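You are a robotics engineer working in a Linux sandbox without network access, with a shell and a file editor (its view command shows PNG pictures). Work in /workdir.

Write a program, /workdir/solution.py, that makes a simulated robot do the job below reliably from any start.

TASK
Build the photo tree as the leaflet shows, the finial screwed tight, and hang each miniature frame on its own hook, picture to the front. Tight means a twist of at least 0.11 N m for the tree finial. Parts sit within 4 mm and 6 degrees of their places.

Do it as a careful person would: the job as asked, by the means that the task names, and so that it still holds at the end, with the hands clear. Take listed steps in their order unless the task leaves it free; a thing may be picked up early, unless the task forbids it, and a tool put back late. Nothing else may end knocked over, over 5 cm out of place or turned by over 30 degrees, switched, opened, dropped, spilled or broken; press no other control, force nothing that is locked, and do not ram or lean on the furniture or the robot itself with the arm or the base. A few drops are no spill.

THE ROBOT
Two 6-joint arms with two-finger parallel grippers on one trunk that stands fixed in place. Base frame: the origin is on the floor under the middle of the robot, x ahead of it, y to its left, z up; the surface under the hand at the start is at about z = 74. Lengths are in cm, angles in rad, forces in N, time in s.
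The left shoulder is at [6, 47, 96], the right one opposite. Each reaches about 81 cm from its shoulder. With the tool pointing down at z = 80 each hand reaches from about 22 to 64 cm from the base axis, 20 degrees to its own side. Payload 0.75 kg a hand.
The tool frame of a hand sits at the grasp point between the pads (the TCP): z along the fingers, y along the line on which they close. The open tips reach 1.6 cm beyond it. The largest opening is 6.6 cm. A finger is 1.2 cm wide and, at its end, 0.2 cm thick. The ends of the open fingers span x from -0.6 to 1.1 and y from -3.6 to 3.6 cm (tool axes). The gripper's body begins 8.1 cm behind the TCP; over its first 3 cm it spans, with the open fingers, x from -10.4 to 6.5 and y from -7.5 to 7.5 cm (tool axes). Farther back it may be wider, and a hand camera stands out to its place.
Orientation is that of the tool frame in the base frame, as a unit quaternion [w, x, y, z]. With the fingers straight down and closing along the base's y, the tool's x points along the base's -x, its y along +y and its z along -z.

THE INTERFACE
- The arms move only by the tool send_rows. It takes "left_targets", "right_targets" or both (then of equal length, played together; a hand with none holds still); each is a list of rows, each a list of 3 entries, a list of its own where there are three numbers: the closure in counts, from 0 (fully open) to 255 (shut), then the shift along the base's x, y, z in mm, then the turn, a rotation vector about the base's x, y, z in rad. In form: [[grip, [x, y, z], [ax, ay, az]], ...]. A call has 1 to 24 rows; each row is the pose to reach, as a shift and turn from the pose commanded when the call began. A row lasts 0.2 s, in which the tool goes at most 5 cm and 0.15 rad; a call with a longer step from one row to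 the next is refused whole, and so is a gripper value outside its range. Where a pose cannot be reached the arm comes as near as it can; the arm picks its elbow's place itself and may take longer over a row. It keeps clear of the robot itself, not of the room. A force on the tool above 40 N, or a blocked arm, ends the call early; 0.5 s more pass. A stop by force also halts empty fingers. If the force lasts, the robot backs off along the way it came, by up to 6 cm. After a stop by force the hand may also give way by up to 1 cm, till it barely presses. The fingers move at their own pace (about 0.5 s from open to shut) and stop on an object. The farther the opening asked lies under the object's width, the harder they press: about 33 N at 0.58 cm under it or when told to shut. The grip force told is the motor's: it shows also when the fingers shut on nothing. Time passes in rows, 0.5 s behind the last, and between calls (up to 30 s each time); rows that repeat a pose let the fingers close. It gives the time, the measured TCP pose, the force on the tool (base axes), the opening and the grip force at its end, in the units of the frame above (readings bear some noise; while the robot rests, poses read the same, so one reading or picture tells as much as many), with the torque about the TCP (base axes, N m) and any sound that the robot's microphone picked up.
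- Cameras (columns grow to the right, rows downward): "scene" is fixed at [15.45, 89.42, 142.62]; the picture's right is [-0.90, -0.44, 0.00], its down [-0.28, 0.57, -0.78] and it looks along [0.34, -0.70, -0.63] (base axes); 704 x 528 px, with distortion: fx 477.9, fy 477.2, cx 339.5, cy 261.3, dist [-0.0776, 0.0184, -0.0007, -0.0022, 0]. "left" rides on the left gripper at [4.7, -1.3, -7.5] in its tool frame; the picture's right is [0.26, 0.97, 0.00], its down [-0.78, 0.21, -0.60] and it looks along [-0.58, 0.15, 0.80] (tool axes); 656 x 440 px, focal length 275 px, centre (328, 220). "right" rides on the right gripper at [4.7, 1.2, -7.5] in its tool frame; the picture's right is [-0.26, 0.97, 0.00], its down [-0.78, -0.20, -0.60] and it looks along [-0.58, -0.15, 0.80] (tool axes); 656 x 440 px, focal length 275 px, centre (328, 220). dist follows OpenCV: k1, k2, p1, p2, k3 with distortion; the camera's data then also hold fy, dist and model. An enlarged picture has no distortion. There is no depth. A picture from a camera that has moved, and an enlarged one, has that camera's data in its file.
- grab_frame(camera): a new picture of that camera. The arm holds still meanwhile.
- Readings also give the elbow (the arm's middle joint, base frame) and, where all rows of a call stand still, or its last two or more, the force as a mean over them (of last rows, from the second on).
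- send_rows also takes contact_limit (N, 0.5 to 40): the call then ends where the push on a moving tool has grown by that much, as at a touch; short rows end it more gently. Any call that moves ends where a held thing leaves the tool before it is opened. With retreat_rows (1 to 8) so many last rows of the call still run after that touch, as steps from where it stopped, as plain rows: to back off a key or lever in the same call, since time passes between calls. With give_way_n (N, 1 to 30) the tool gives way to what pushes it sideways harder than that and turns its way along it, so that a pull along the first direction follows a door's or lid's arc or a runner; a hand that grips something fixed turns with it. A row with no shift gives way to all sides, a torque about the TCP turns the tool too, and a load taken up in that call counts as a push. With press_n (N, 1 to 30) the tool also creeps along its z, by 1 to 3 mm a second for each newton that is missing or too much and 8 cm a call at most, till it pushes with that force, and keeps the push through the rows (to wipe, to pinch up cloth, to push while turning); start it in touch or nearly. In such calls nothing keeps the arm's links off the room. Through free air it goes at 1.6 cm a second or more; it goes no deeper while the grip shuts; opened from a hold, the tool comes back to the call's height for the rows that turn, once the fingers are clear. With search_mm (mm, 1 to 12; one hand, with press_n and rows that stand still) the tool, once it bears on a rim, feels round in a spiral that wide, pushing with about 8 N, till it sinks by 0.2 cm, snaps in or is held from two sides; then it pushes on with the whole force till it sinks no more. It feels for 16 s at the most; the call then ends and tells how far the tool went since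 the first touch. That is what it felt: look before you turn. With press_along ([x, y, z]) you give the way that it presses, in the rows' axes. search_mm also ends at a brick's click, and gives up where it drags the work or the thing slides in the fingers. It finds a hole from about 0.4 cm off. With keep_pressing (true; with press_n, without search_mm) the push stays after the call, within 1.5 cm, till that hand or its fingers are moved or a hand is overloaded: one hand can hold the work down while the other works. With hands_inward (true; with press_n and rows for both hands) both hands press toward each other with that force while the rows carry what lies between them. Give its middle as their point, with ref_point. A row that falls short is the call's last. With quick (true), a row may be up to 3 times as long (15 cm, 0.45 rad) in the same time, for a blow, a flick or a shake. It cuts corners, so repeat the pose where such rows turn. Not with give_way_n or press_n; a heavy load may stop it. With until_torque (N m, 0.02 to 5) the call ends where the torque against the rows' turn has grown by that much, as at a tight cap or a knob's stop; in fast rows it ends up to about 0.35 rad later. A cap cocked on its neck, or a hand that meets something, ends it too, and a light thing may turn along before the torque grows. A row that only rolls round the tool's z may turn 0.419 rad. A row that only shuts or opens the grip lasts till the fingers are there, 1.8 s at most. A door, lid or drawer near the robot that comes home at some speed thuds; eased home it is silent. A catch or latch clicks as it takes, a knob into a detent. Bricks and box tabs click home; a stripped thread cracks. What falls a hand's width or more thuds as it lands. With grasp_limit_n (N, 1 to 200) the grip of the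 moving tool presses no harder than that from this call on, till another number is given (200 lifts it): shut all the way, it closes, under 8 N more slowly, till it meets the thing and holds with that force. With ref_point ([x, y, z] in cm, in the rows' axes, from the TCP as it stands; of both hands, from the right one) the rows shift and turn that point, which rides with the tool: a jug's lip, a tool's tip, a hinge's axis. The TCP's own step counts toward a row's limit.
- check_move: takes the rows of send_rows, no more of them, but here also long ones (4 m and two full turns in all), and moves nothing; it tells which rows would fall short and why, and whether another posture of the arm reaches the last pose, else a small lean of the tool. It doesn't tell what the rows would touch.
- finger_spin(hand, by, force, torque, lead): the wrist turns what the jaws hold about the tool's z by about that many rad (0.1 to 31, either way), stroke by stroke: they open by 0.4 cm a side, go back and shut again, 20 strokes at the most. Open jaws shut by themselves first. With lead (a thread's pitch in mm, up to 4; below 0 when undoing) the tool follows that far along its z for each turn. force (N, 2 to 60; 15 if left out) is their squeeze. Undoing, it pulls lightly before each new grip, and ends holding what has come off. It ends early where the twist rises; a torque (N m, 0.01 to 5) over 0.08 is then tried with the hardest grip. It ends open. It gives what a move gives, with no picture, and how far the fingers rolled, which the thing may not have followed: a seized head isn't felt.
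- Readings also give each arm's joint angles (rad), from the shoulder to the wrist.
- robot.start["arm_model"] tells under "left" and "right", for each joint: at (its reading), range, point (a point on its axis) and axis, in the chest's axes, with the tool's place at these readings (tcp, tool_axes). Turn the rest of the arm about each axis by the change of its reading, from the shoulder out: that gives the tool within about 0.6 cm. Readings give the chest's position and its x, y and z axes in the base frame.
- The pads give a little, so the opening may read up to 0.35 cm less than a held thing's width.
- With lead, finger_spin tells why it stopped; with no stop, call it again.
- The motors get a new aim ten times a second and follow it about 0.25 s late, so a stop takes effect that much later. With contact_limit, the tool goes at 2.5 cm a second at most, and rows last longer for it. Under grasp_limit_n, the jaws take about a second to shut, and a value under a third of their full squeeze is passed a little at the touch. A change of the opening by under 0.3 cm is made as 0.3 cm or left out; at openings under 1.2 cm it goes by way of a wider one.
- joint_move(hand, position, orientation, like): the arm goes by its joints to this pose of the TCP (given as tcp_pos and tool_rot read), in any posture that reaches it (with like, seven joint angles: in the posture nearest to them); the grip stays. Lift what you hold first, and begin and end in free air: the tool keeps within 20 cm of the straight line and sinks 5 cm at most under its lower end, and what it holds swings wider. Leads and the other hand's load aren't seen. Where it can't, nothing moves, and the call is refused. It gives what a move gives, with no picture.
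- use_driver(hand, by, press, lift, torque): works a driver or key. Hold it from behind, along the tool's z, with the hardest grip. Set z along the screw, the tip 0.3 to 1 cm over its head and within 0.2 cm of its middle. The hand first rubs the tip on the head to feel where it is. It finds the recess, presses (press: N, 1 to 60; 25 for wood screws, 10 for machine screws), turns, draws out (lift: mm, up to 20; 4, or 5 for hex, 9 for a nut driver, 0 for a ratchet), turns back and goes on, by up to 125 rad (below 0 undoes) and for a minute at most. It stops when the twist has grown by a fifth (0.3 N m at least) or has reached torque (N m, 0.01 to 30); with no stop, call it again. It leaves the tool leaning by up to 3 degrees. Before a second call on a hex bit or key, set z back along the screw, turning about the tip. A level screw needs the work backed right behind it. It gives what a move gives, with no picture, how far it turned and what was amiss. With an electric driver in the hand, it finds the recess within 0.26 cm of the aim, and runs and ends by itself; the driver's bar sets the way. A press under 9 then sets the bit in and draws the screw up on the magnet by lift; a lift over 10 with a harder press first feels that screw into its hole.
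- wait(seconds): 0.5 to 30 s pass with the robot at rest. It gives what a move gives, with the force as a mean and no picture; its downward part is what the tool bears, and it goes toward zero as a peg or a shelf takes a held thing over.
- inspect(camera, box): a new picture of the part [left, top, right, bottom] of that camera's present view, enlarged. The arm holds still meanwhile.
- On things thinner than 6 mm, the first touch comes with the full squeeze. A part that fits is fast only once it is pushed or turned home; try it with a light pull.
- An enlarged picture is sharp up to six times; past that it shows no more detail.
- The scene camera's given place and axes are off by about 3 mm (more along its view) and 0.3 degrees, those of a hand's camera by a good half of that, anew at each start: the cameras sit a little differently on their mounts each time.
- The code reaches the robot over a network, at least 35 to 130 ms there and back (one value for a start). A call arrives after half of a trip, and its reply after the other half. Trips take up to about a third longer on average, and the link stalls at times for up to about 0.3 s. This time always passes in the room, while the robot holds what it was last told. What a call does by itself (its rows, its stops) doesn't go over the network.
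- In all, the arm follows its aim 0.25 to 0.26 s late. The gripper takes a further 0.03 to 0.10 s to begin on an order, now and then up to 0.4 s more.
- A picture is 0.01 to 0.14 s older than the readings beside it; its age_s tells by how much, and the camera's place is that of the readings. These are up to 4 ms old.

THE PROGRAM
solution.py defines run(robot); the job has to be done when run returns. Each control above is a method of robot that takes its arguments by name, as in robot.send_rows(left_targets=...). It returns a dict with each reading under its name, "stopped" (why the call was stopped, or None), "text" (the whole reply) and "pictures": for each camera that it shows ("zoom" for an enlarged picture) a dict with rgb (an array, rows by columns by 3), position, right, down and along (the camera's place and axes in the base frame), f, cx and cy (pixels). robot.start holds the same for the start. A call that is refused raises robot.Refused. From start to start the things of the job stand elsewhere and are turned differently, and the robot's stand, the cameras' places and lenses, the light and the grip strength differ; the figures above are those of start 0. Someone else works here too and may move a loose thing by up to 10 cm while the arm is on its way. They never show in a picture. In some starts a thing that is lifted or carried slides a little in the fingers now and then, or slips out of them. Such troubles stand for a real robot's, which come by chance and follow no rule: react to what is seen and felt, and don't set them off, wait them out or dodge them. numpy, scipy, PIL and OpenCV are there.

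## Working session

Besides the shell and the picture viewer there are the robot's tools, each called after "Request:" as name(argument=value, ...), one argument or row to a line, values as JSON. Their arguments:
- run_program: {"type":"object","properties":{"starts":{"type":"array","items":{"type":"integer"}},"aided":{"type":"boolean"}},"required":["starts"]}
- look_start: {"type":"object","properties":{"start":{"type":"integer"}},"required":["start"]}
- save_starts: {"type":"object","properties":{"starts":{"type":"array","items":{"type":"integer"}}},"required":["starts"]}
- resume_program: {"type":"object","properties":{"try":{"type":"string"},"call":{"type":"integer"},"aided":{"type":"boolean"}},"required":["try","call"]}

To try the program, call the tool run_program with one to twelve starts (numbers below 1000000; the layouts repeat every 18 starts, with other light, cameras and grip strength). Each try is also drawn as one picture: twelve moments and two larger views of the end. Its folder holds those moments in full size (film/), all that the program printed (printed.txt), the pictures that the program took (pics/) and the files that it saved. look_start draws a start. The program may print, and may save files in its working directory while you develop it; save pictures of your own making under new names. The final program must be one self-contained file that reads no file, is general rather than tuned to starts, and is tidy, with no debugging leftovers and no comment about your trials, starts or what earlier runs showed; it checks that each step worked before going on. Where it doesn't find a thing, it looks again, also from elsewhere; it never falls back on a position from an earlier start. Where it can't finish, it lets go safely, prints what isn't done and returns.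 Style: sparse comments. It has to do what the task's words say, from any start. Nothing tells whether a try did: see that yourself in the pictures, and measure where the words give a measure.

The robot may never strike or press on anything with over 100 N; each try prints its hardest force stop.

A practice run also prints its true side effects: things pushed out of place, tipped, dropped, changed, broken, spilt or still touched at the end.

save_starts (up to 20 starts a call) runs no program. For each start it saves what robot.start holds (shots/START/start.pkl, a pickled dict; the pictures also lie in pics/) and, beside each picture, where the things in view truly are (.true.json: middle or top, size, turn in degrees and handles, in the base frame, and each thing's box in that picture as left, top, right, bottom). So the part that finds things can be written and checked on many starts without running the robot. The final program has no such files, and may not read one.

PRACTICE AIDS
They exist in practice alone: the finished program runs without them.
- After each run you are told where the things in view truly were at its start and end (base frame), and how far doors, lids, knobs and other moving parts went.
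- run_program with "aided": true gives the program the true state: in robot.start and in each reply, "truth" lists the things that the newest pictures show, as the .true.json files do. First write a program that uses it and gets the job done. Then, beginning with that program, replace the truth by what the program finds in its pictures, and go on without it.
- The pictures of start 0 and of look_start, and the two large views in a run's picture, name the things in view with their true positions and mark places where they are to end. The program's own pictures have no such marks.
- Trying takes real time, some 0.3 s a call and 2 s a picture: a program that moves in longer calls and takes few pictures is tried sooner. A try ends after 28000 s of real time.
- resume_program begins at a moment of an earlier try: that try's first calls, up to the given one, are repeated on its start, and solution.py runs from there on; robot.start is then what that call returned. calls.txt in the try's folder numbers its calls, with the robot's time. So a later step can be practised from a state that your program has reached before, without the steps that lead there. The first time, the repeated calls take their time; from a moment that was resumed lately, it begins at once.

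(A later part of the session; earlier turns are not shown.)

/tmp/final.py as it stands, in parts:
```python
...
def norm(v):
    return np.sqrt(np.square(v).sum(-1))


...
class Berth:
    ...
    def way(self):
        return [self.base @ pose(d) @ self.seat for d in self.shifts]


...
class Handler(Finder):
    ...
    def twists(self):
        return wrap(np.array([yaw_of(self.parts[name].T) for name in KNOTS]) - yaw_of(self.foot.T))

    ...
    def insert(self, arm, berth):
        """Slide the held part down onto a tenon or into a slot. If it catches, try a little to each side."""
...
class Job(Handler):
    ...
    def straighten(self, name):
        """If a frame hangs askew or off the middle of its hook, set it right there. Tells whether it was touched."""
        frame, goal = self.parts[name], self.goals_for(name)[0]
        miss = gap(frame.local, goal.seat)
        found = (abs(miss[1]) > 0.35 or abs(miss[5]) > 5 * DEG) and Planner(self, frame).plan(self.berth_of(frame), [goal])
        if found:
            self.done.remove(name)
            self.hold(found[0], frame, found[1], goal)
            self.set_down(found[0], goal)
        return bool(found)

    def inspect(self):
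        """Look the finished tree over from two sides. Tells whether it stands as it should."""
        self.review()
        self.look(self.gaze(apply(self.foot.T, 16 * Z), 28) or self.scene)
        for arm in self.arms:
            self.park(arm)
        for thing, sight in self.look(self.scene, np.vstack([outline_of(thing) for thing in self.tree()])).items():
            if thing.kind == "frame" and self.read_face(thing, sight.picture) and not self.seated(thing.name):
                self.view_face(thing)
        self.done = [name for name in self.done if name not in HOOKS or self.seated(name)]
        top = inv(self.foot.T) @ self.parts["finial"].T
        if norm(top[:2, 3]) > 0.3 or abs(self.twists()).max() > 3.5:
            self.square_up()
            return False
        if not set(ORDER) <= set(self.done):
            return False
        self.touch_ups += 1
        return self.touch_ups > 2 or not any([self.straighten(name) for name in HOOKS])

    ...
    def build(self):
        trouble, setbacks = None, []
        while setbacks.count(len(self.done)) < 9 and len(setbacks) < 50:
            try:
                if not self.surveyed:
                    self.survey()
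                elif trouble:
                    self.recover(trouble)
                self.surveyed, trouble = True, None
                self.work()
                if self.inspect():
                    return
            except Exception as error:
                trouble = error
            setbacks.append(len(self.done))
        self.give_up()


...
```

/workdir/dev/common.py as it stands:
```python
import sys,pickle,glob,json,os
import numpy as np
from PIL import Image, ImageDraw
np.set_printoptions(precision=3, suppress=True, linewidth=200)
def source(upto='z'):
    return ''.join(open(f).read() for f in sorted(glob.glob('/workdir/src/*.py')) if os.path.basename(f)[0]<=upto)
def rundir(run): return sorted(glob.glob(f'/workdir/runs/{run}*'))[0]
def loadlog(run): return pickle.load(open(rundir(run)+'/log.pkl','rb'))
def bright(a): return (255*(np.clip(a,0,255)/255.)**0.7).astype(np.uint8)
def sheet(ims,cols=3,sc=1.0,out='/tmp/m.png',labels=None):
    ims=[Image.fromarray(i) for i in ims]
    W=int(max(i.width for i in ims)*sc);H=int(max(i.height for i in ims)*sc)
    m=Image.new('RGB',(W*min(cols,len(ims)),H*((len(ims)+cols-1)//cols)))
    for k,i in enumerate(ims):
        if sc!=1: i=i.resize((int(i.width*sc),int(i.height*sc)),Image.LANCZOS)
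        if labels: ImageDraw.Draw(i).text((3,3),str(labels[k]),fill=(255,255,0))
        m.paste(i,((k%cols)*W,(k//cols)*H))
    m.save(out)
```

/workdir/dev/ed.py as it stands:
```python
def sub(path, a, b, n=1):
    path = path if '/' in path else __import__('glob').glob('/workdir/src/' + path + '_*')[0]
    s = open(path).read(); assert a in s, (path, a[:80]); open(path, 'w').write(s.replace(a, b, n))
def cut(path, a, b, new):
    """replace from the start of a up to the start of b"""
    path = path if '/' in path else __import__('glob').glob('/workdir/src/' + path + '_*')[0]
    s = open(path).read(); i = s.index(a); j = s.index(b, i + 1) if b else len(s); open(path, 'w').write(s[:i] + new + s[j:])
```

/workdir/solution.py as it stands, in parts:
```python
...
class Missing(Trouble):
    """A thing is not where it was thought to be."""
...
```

View /tmp/m.png

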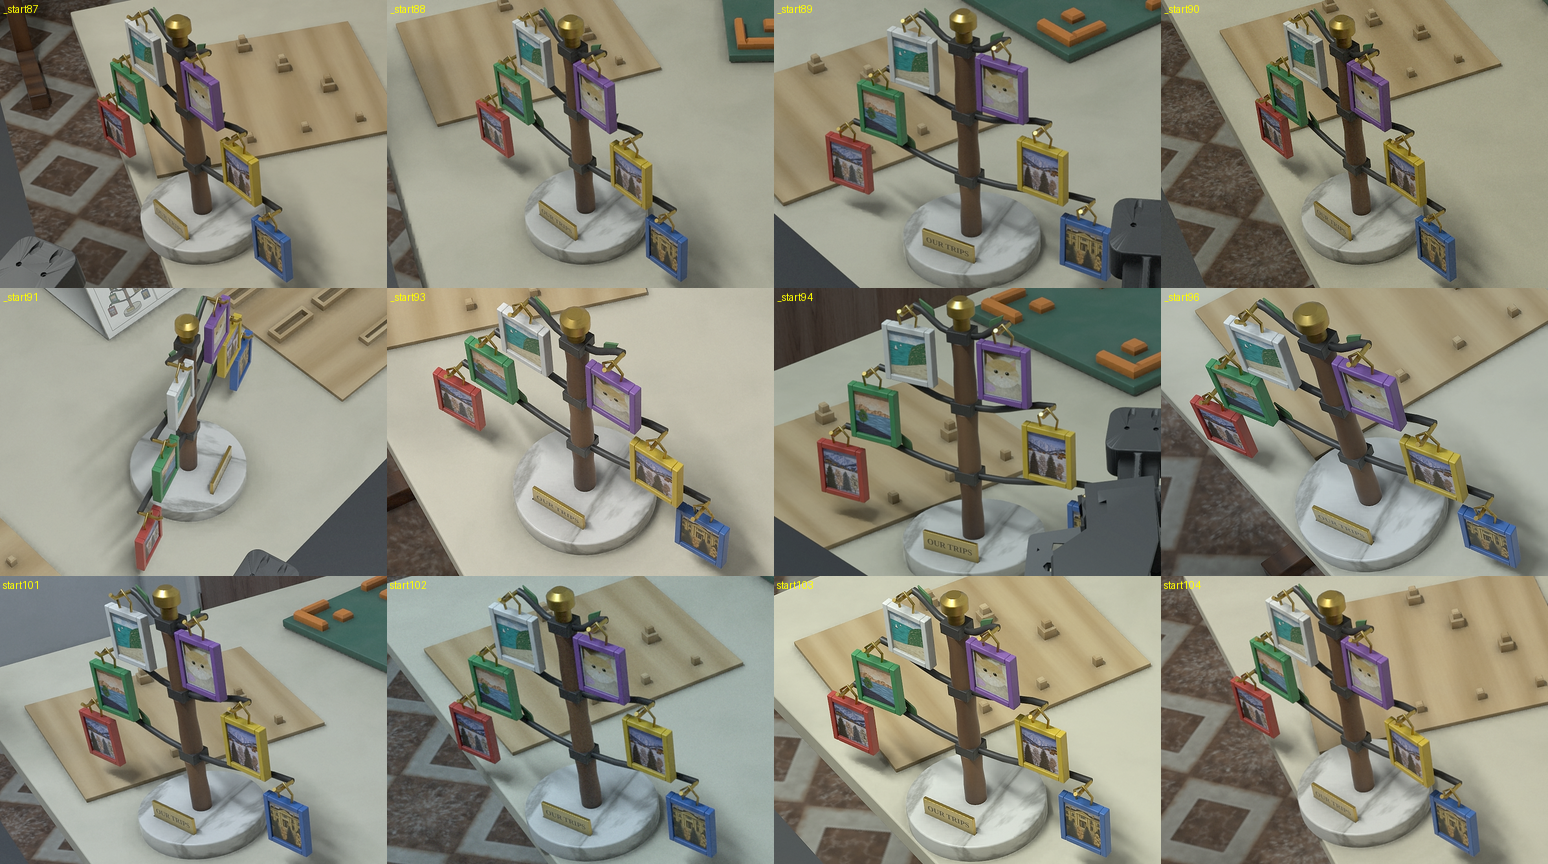

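```bash
cd /workdir; grep -h "FINAL\|straighten" runs/04[6-9]*/notes.txt runs/051*/notes.txt | cut -c1-190; awk '/SNAP red$/,/SNAP blue$/' runs/051_start83/notes.txt | cut -c1-170; cat runs/049_start59/notes.txt | cut -c1-170
```

```text
[1021] FINAL [-0.01  0.02] [-1.16 -0.54 -1.35] [[0.0, 0.0], [-0.0, 0.0], [0.0, 0.0], [1.0, -0.0], [-0.0, 0.0], [-1.0, 0.0]] 15
[856] FINAL [-0.06 -0.05] [-1.49  0.49  0.31] [[4.0, -2.0], [-0.0, -1.0], [0.0, -1.0], [-0.0, -0.0], [-1.0, -0.0], [-2.0, 0.0]] 15
[911] FINAL [ 0.03 -0.02] [0.96 1.54 0.04] [[3.0, -2.0], [-2.0, -0.0], [-1.0, 0.0], [-0.0, -1.0], [1.0, -1.0], [-1.0, 0.0]] 15
[977] FINAL [ 0.04 -0.03] [3.73 2.45 0.75] [[-1.0, -1.0], [-0.0, -0.0], [1.0, -0.0], [-0.0, -1.0], [-1.0, -0.0], [-1.0, -1.0]] 15
[1025] FINAL [0.08 0.01] [ 0.   -0.36  0.55] [[-1.0, -0.0], [-0.0, 0.0], [-2.0, 2.0], [0.0, 0.0], [-8.0, -9.0], [-6.0, -0.0]] 15
[1025] straighten white [-0.3 -8.4 -0.1 -0.8  0.3 -8.8] left 2.3047011750911235
[1056] straighten purple [ 0.6 -5.2 -0.2  0.  -0.2 -0.1] right 2.1837278752725044
[1099] FINAL [0.03 0.03] [ 0.05 -0.14  0.95] [[-1.0, -0.0], [-0.0, 0.0], [-2.0, 2.0], [0.0, -0.0], [1.0, -0.0], [-1.0, -0.0]] 15
[998] FINAL [-2.21 -2.14] [-0.02 -1.67 -4.1 ] [[5.0, 0.0], [4.0, -0.0], [-3.0, 5.0], [2.0, -1.0], [2.0, 0.0], [0.0, -1.0]] 15
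[1032] FINAL [ 0.01 -0.01] [ 0.43 -1.09 -0.41] [[0.0, -0.0], [0.0, -1.0], [-6.0, 3.0], [-1.0, -1.0], [-1.0, -0.0], [-1.0, -1.0]] 15
[1032] straighten green [-0.2 -6.5 -0.2  0.1  0.1  3.2] left 1.5861238219062175
[1068] FINAL [ 0.02 -0.02] [-0.03 -4.65 -4.71] [[0.0, -0.0], [0.0, -0.0], [-6.0, 3.0], [-1.0, -1.0], [-2.0, -0.0], [-1.0, -0.0]] 15
[1106] FINAL [-0.03 -0.06] [0.71 0.59 0.73] [[1.0, -0.0], [0.0, -0.0], [-6.0, 2.0], [-1.0, -1.0], [-2.0, -0.0], [-1.0, -1.0]] 15
[1106] straighten green [-0.2 -5.6 -0.2  0.2  0.1  2.3] left 1.5890569631443836
[1143] FINAL [-0.02 -0.06] [ 0.37 -1.8  -1.79] [[1.0, -0.0], [0.0, -1.0], [-4.0, 2.0], [-1.0, -1.0], [-2.0, -0.0], [-1.0, -0.0]] 15
[1037] FINAL [ 0.03 -0.1 ] [-0.76 -0.08 -0.78] [[1.0, -0.0], [-2.0, -0.0], [-0.0, -0.0], [1.0, -0.0], [0.0, -0.0], [0.0, -0.0]] 15
[978] FINAL [-0.1   0.03] [1.12 2.32 1.84] [[3.0, -2.0], [-2.0, -1.0], [-0.0, -1.0], [0.0, -1.0], [1.0, -0.0], [-1.0, -0.0]] 15
[908] FINAL [ 0.02 -0.03] [-0.76 -2.71 -1.09] [[1.0, -0.0], [-0.0, -0.0], [-2.0, 3.0], [0.0, -2.0], [1.0, -0.0], [0.0, -0.0]] 15
[908] FINAL [ 0.04 -0.07] [-0.09 -1.96 -2.42] [[-1.0, -0.0], [0.0, -0.0], [-2.0, 0.0], [-1.0, -7.0], [-0.0, 0.0], [-1.0, 0.0]] 15
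[908] straighten yellow [ 0.3 -0.7  0.1  0.  -0.2 -7.2] right 1.67195935946651
[948] FINAL [-0.04 -0.06] [ 0.49 -0.27 -2.49] [[-1.0, -0.0], [0.0, -0.0], [-5.0, 0.0], [-1.0, 0.0], [-1.0, 0.0], [-1.0, 0.0]] 15
[948] straighten green [ 0.1 -4.7 -0.1 -0.9 -0.3  0.3] left 1.4145061456361998
[989] FINAL [-0.03 -0.04] [ 0.2  -1.72 -3.95] [[-1.0, -0.0], [0.0, -1.0], [-2.0, 1.0], [-1.0, -0.0], [-0.0, -0.0], [-0.0, 0.0]] 15
[1021] FINAL [-0.   -0.04] [ 0.25 -1.64 -0.03] [[-1.0, -0.0], [0.0, -0.0], [-2.0, 1.0], [-1.0, -0.0], [0.0, -0.0], [-2.0, 0.0]] 15
[1017] FINAL [-0.08  0.05] [-6.01 -6.64 -6.5 ] [[-7.0, 3.0], [-1.0, -0.0], [1.0, -1.0], [0.0, -1.0], [1.0, 0.0], [-2.0, -1.0]] 15
[1064] FINAL [-0.04  0.03] [-1.45  1.05 -0.2 ] [[-7.0, 2.0], [0.0, -0.0], [1.0, -0.0], [-2.0, -2.0], [1.0, 0.0], [-3.0, -1.0]] 15
[1064] straighten red [-0.7 -7.4 -0.4 -0.1  0.3  2.5] left 5.39555943348909
[1100] FINAL [-0.02  0.03] [-4.13 -1.58 -2.84] [[-7.0, 2.0], [-1.0, -0.0], [1.0, -0.0], [-2.0, -2.0], [1.0, 0.0], [-3.0, -1.0]] 15
[1150] FINAL [ 0.01 -0.02] [ 0.   -1.09 -0.41] [[-7.0, 2.0], [-1.0, -1.0], [1.0, -0.0], [-3.0, -3.0], [-0.0, -0.0], [-2.0, -1.0]] 15
[1150] straighten red [-0.3 -6.6 -0.5  0.4 -0.1  1.5] left 3.657912009063563
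[1183] FINAL [0.02 0.01] [-2.8  -3.79 -3.01] [[-8.0, 2.0], [-1.0, -1.0], [1.0, -0.0], [-3.0, -3.0], [-0.0, -0.0], [-3.0, -1.0]] 15
[1233] FINAL [0.02 0.02] [-1.89  0.23 -0.1 ] [[-7.0, 1.0], [-1.0, -0.0], [1.0, -0.0], [-3.0, -3.0], [-0.0, -0.0], [-2.0, -1.0]] 15
[1078] FINAL [0.08 0.06] [-3.34 -1.66  0.67] [[2.0, -1.0], [-0.0, -0.0], [-0.0, -0.0], [1.0, -0.0], [0.0, -0.0], [-0.0, -0.0]] 15
[1134] FINAL [-0.02  0.06] [-1.28  0.42 -0.11] [[2.0, -1.0], [0.0, -0.0], [-2.0, -0.0], [-0.0, -1.0], [-0.0, 1.0], [-1.0, 0.0]] 15
[918] FINAL [-0.01 -0.04] [1.14 1.25 1.36] [[1.0, -0.0], [-0.0, -0.0], [-0.0, -3.0], [0.0, -0.0], [-1.0, -0.0], [-1.0, -1.0]] 15
[929] FINAL [ 0.06 -0.03] [-0.01  1.11  0.55] [[4.0, -1.0], [-0.0, -0.0], [-0.0, -0.0], [-1.0, -1.0], [-1.0, -0.0], [-2.0, -0.0]] 15
[945] FINAL [-0.04 -0.09] [-0.48 -0.68 -1.1 ] [[1.0, -0.0], [-0.0, -1.0], [0.0, -0.0], [0.0, -0.0], [-0.0, -1.0], [0.0, -0.0]] 15
[935] FINAL [0.06 0.01] [-0.23 -2.78 -2.65] [[2.0, -0.0], [-0.0, -0.0], [-1.0, 2.0], [2.0, -3.0], [-0.0, 0.0], [-2.0, -0.0]] 15
[864] FINAL [0.02 0.01] [ 0.36 -0.94 -0.5 ] [[2.0, -1.0], [-0.0, -1.0], [-0.0, 0.0], [1.0, -0.0], [1.0, 0.0], [-2.0, -0.0]] 15
[1046] FINAL [-2.16 -2.12] [-2.13 -0.19 -2.57] [[-0.0, 1.0], [1.0, 1.0], [-2.0, 7.0], [-2.0, -3.0], [-3.0, -0.0], [-1.0, -1.0]] 15
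[1087] FINAL [ 0.12 -0.02] [-1.16  1.8   0.65] [[-4.0, 0.0], [-4.0, -0.0], [-4.0, 7.0], [10.0, 5.0], [-6.0, -1.0], [-1.0, 0.0]] 15
[1087] straighten blue [-0.4 -3.6 -0.1 -0.9  0.1 -0. ] right 0.5429566109403596
[1113] straighten green [ 0.7 -5.3 -0.5 -0.3 -0.6  5. ] left 1.7878667663524448
[1140] straighten yellow [-0.4 11.2  1.1  3.5 -0.5  5.6] right 1.6245090823481254
[1170] straighten white [-0.2 -8.   0.5  0.2 -0.8 -0.3] right 1.4153207382542663
[1194] straighten purple [-0.2 -8.6 -0.5 -0.3  0.1 -0.3] right 1.3959475760006175
[1230] FINAL [-0.13 -2.19] [-1.73 -0.65 -2.15] [[0.0, 1.0], [-1.0, 9.0], [-8.0, -0.0], [-8.0, -0.0], [-8.0, -0.0], [-0.0, 0.0]] 15
[1266] FINAL [0.11 0.  ] [-1.68 -0.43 -0.78] [[-4.0, 1.0], [-2.0, 5.0], [-8.0, -1.0], [-8.0, -0.0], [-8.0, -1.0], [-8.0, -0.0]] 15
[1266] straighten red [-0.3 -4.4 -0.  -2.1  0.1  0.6] left 4.656570388871702
[1294] straighten green [ 0.3 -8.3  0.3 -0.3 -0.3 -0.2] left 1.7778623426603104
[1321] straighten yellow [ 1.1 -8.  -0.2  0.1 -1.1 -0.2] right 1.5320919356431764
[1351] straighten white [-0.7 -8.1  0.6 -0.2  0.2 -0.3] right 2.202007091887377
[1376] straighten purple [ 0.1 -8.1  0.4 -0.1 -0.  -0.1] right 2.135638109180368
[1414] FINAL [0.04 0.04] [-1.6   2.08  2.71] [[-2.0, 1.0], [-1.0, 1.0], [-2.0, 1.0], [-4.0, -2.0], [-0.0, 0.0], [-0.0, 2.0]] 15
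[943] FINAL [-0.01 -0.02] [-2.71 -2.19 -0.24] [[3.0, -1.0], [-0.0, -0.0], [0.0, -0.0], [-0.0, -0.0], [-0.0, -0.0], [-0.0, -0.0]] 15
[1146] FINAL [-0.03  0.06] [-1.32  0.48  0.01] [[2.0, -0.0], [0.0, -0.0], [-1.0, -0.0], [-0.0, -1.0], [0.0, 1.0], [-1.0, 180.0]] 14
[1228] FINAL [-0.02  0.08] [-1.29  0.4  -0.36] [[2.0, -0.0], [-0.0, -0.0], [-3.0, -1.0], [-1.0, -1.0], [-1.0, 0.0], [-1.0, -1.0]] 15
[1073] FINAL [-0.05  0.04] [-1.45  1.05 -0.14] [[-7.0, 2.0], [0.0, -0.0], [1.0, -0.0], [-3.0, -2.0], [0.0, 0.0], [-3.0, -1.0]] 15
[1073] straighten red [-0.9 -7.2 -0.7 -0.2  0.3  2.5] left 5.370144345806656
[1113] FINAL [-0.04  0.03] [-1.48  1.06 -0.14] [[-2.0, 0.0], [-1.0, -0.0], [1.0, -1.0], [-3.0, -2.0], [0.0, 0.0], [-3.0, -1.0]] 15
[997] FINAL [-0.02 -0.12] [-0.82 -0.67 -1.89] [[1.0, -0.0], [0.0, -1.0], [0.0, -0.0], [-0.0, 0.0], [-0.0, 0.0], [1.0, 0.0]] 15
[690] SNAP red
[690] plan red right ('hook', array([39.7, -0.7, 84.8])) [-1.    0.    0.    0.    0.67 -0.74] 5.3
[699] confirm red 0.63 [-0.  -0.  -0.1]
[703] confirm red 0.62 [-0. -0.  0.]
[707] gripped red 5.09 5.2 [ 0.7 -0.6 -0.3  0.   0.2 -0.6]
[711] in hand red 0.54 [-0.8 -0.7  0.3  0.2 -0.4  0. ]
[711] SNAP red in hand
[711] plan red right ('hook', array([39.7, -0.7, 84.8])) [-1.    0.01  0.    0.    0.66 -0.75] 4.9
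[716] measure 0.65 0.90 [  2.8 -33.5  10.1   0.6  -0.6  -0.6] slid [ 0.2  0.1 -0.3 -0.  -0.1  0. ] doubt 0.037
[719] measure 0.68 0.91 [  0.5 -24.2  10.8   0.4  -0.1   0.6] slid [-0.2  0.   0.2 -0.  -0.2 -0. ] doubt 0.038
[721] measure 0.86 0.93 [-0.1 -0.1 11.2  0.1  0.4  0.1] slid [-0.2 -0.   0.2 -0.  -0.2 -0.1] doubt 0.103
[723] measure 0.86 0.93 [ 1.   0.3  1.1 -1.  -0.1  0. ] slid [ 0.6  0.1 -0.5 -0.2  1.  -0. ] doubt 0.102
[727] tree [ 0.49 -0.16] [-0.92 -0.19 -0.3 ] [0.75 0.77 0.79]
[730] left red 0.67 [-0.9  0.8  0.4 -0.3  0.9 -0.6]
[730] plan red left goal [-1.    0.    0.    0.    0.67 -0.74] 0.7
[740] confirm red 0.75 [-0.1 -0.4  0.1]
[744] confirm red 0.75 [ 0.  0. -0.]
[747] gripped red 5.09 5.2 [ 0.8 -0.8 -0.4  0.3 -0.1  0.1]
[750] tree [ 0.2  -0.04] [-1.21 -0.58 -2.04] [0.68 0.8  0.82]
[751] measure 0.85 0.91 [ 2.   0.   6.4  0.5 -0.3 -0.3] slid [ 0.9 -0.2  1.9 -0.2 -1.9 -0.6] doubt 0.065
[755] tree [ 0.21 -0.05] [-1.17 -0.57 -2.12] [0.68 0.76 0.85]
[756] measure 0.86 0.92 [-0.5  1.1 11.8 -0.1  0.   0.1] slid [-0.2 -0.   0.3 -0.1 -0.3 -0.2] doubt 0.064
[760] in hand red 0.71 [ 0.2  0.1 -0.1 -0.1  0.6 -0.1]
[760] SNAP red in hand
[760] plan red left goal [-1.   -0.01  0.01 -0.02  0.67 -0.74] 0.3
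[764] measure 0.67 0.80 [ -1.  -34.    9.5   0.2   0.    0.4] slid [-0.1  0.   0.2 -0.1 -0.2 -0.1] doubt 0.040
[767] measure 0.58 0.85 [ -1.5 -25.7  10.6   0.3   0.4   0.1] slid [ 0.1  0.  -0.1 -0.  -0.2  0. ] doubt 0.042
[769] measure 0.86 0.88 [-0.5 -0.9 10.   0.   0.1  0.1] slid [-0.3 -0.   0.3 -0.  -0.3 -0.1] doubt 0.098
[772] measure 0.88 0.93 [-0.5  0.9  1.1  0.3  0.  -0.2] slid [-0. -0.  0. -0. -0. -0.] doubt 0.101
[776] tree [-0.52 -0.12] [-1.05 -0.47 -1.76] [0.68 0.72 0.78]
[779] left red 0.71 [ 1.   0.9  0.3 -0.1 -0.8 -0.2]
[779] SNAP blue
[1065] tree [-0.05  0.04] [-1.4   1.14 -0.13] [0.75 0.79 0.79]
[1066] review {}
[1067] review {}
[1073] face red [ 0.56 -0.57  0.61] [0.26]
[1073] face blue [ 0.44 -0.59  0.68] [0.24]
[1073] face green [ 0.56 -0.59  0.58] [0.17]
[1073] face yellow [ 0.47 -0.63  0.61] [0.27]
[1073] face white [ 0.56 -0.62  0.55] [0.26]
[1073] face purple [ 0.52 -0.64  0.57] [0.14]
[1073] SNAP inspected
[1073] FINAL [-0.05  0.04] [-1.45  1.05 -0.14] [[-7.0, 2.0], [0.0, -0.0], [1.0, -0.0], [-3.0, -2.0], [0.0, 0.0], [-3.0, -1.0]] 15
[1073] straighten red [-0.9 -7.2 -0.7 -0.2  0.3  2.5] left 5.370144345806656
[1079] confirm red 0.71 [ 0.2 -0.1  0.3]
[1082] confirm red 0.81 [-0.  -0.1  0.1]
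[1085] gripped red 5.1 5.2 [-0.2 -0.7 -0.6  0.1  0.  -0.4]
[1087] measure 0.83 0.85 [ 0.2 -8.3  0.6 -0.8 -0.5  3. ] slid [ 0.1 -0.5 -0.2  0.6  0.5 -0.4] doubt 0.121
[1089] measure 0.86 0.90 [-0.8 -5.1  6.7  1.9  0.4 -0.5] slid [-0.5  0.   0.7 -0.1 -1.4 -0. ] doubt 0.112
[1091] measure 0.89 0.91 [-1.3  0.8  7.2  0.6 -0.1 -0.2] slid [-0.2  0.   0.3 -0.  -0.6  0. ] doubt 0.107
[1094] measure 0.87 0.90 [ 0.7 -1.6  0.5 -0.7 -0.2  0.1] slid [ 0.2  0.  -0.3 -0.   0.6 -0. ] doubt 0.104
[1098] tree [-0.04  0.03] [-1.45  1.2  -0.1 ] [0.71 0.76 0.76]
[1101] left red 0.69 [ 0.6 -2.3  0.2 -1.2 -0.5  0.5]
[1101] SNAP red
[1105] tree [-0.05  0.04] [-1.45  1.14 -0.14] [0.75 0.78 0.78]
[1106] review {}
[1107] review {}
[1113] face red [ 0.58 -0.56  0.59] [0.26]
[1113] face blue [ 0.44 -0.6   0.67] [0.25]
[1113] face green [ 0.56 -0.59  0.58] [0.17]
[1113] face yellow [ 0.47 -0.63  0.62] [0.26]
[1113] face white [ 0.56 -0.62  0.55] [0.25]
[1113] face purple [ 0.52 -0.64  0.57] [0.14]
[1113] SNAP inspected
[1113] FINAL [-0.04  0.03] [-1.48  1.06 -0.14] [[-2.0, 0.0], [-1.0, -0.0], [1.0, -1.0], [-3.0, -2.0], [0.0, 0.0], [-3.0, -1.0]] 15
```

```bash
cd /workdir; cp solution.py /tmp/solution_052.py; cp -r src /tmp/src_052; sed -n 1,60p src/a_geom.py; grep -n "class .*Trouble\|class Trouble" -A3 src/*.py
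```

```text
"""Builds the photo tree with two soft arms, guided by fitting part models to camera edges."""
import contextlib
import copy
import itertools
from functools import cached_property, lru_cache

import cv2
import numpy as np
from scipy.linalg import block_diag
from scipy.optimize import linear_sum_assignment, lsq_linear
from scipy.spatial import ConvexHull, cKDTree
from scipy.spatial.distance import cdist
from scipy.spatial.transform import Rotation

# Lengths are in cm. Poses are 4x4 matrices. A part's own axes: x right, y back, z up.
TABLE = 74.0
X, Y, Z = np.eye(3)
NEXT = np.array([1, 2, 0])
DEG = np.pi / 180
RANDOM = np.random.default_rng(0)


class Trouble(Exception):
    """A step did not work."""


class Stopped(Trouble):
    """The robot ended a move early."""


class Missing(Trouble):
    """A thing is not where it was thought to be."""


class Unseen(Trouble):
    """A search for a thing has failed."""


# ---------------------------------------------------------------- geometry

def rot(v):
    return cv2.Rodrigues(np.asarray(v, float))[0]


def rotvec(R):
    return Rotation.from_matrix(R[:3, :3]).as_rotvec()


def pose(p=(0, 0, 0), R=None):
    T = np.eye(4)
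    T[:3, 3] = p
    if R is not None:
        T[:3, :3] = R[:3, :3]
    return T


def shift(x=0.0, y=0.0, z=0.0):
    return pose((x, y, z))


src/a_geom.py:23:class Trouble(Exception):
src/a_geom.py-24-    """A step did not work."""
src/a_geom.py-25-
src/a_geom.py-26-
src/a_geom.py:27:class Stopped(Trouble):
src/a_geom.py-28-    """The robot ended a move early."""
src/a_geom.py-29-
src/a_geom.py-30-
src/a_geom.py:31:class Missing(Trouble):
src/a_geom.py-32-    """A thing is not where it was thought to be."""
src/a_geom.py-33-
src/a_geom.py-34-
src/a_geom.py:35:class Unseen(Trouble):
src/a_geom.py-36-    """A search for a thing has failed."""
src/a_geom.py-37-
src/a_geom.py-38-
```

```bash
cd /workdir; python3 - <<'E'
import sys; sys.path.insert(0,'dev')
from ed import *
sub('a','''    """A thing is not where it was thought to be."""
''','''    """A thing is not where it was thought to be."""

    def __str__(self):
        return f"the {self.args[0].name} has to be found again"
''')
sub('j','''        found = (abs(miss[1]) > 0.35 or''','''        found = (abs(miss[1]) > 0.3 or''')
sub('j','''        if norm(top[:2, 3]) > 0.3 or abs(self.twists()).max() > 3.5:
''','''        # Tightening leaves the trunk pieces turned a little beyond their branches, so there is less room that way.
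        if norm(top[:2, 3]) > 0.3 or self.twists().min() < -3.5 or self.twists().max() > 2.7:
''')
sub('j','''                trouble = error
''','''                trouble = error
                print(f"Recovering after {len(self.done)} steps: {error}")
''')
E
python3 dev/final.py; diff /tmp/solution_052.py solution.py; grep -n "open(\|pickle\|note(\|snap(\|#D" solution.py; grep -n "#" solution.py | grep -v "# ----" | cut -c1-170
```

```text
unused local foot_grasps {'part'}
used once run
used once __str__
attrs never read set()
undefined set()
2557 lines, longest 145
33a34,36
>     def __str__(self):
>         return f"the {self.args[0].name} has to be found again"
> 
2427c2430
<         found = (abs(miss[1]) > 0.35 or abs(miss[5]) > 5 * DEG) and Planner(self, frame).plan(self.berth_of(frame), [goal])
---
>         found = (abs(miss[1]) > 0.3 or abs(miss[5]) > 5 * DEG) and Planner(self, frame).plan(self.berth_of(frame), [goal])
2445c2448,2449
<         if norm(top[:2, 3]) > 0.3 or abs(self.twists()).max() > 3.5:
---
>         # Tightening leaves the trunk pieces turned a little beyond their branches, so there is less room that way.
>         if norm(top[:2, 3]) > 0.3 or self.twists().min() < -3.5 or self.twists().max() > 2.7:
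2546a2551
>                 print(f"Recovering after {len(self.done)} steps: {error}")
15:# Lengths are in cm. Poses are 4x4 matrices. A part's own axes: x right, y back, z up.
143:# Mean and spread of each stuff's brightness, redness and yellowness, taking the table as neutral.
299:# From the leaflet: each frame's branch and side (-1 is left, seen from the front).
302:# What each piece of the stem goes onto, at what height, and how deep.
382:# The space behind the frame board, where the leaflet leans, from the middle of the table's front edge.
893:        # Joint offsets, joint flex under gravity, the shoulder's place, and what changes from move to move.
1048:            # Turning the shoulder or the elbow back is coarse, so the other joints make up small errors.
1293:            # The arm may not be where it is thought to be.
1446:    # The hub's cheeks, beside the rods.
1454:            # Its leaf lies on the rod, so the fingers must close nearly across the leaf.
2055:            # A flat part goes in by one corner, and the end of the slot then lines it up.
2094:            # A bail that bears on the prong would drag the branch along, so it is shifted in the air.
2394:                # The grip can turn the foot only while it slides, so it goes out and back.
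2448:        # Tightening leaves the trunk pieces turned a little beyond their branches, so there is less room that way.
```

```bash
cd /workdir; grep -n "Missing(" solution.py; python3 -c "
import importlib.util as u; s=u.spec_from_file_location('s','solution.py'); m=u.module_from_spec(s); s.loader.exec_module(m); import types; print(m.Missing(types.SimpleNamespace(name='plate')))"; rm -rf __pycache__
```

```text
31:class Missing(Trouble):
1889:                raise Missing(thing)
1967:            raise Missing(part)
2158:                raise Missing(part)
2385:            raise Missing(foot)
the plate has to be found again
```

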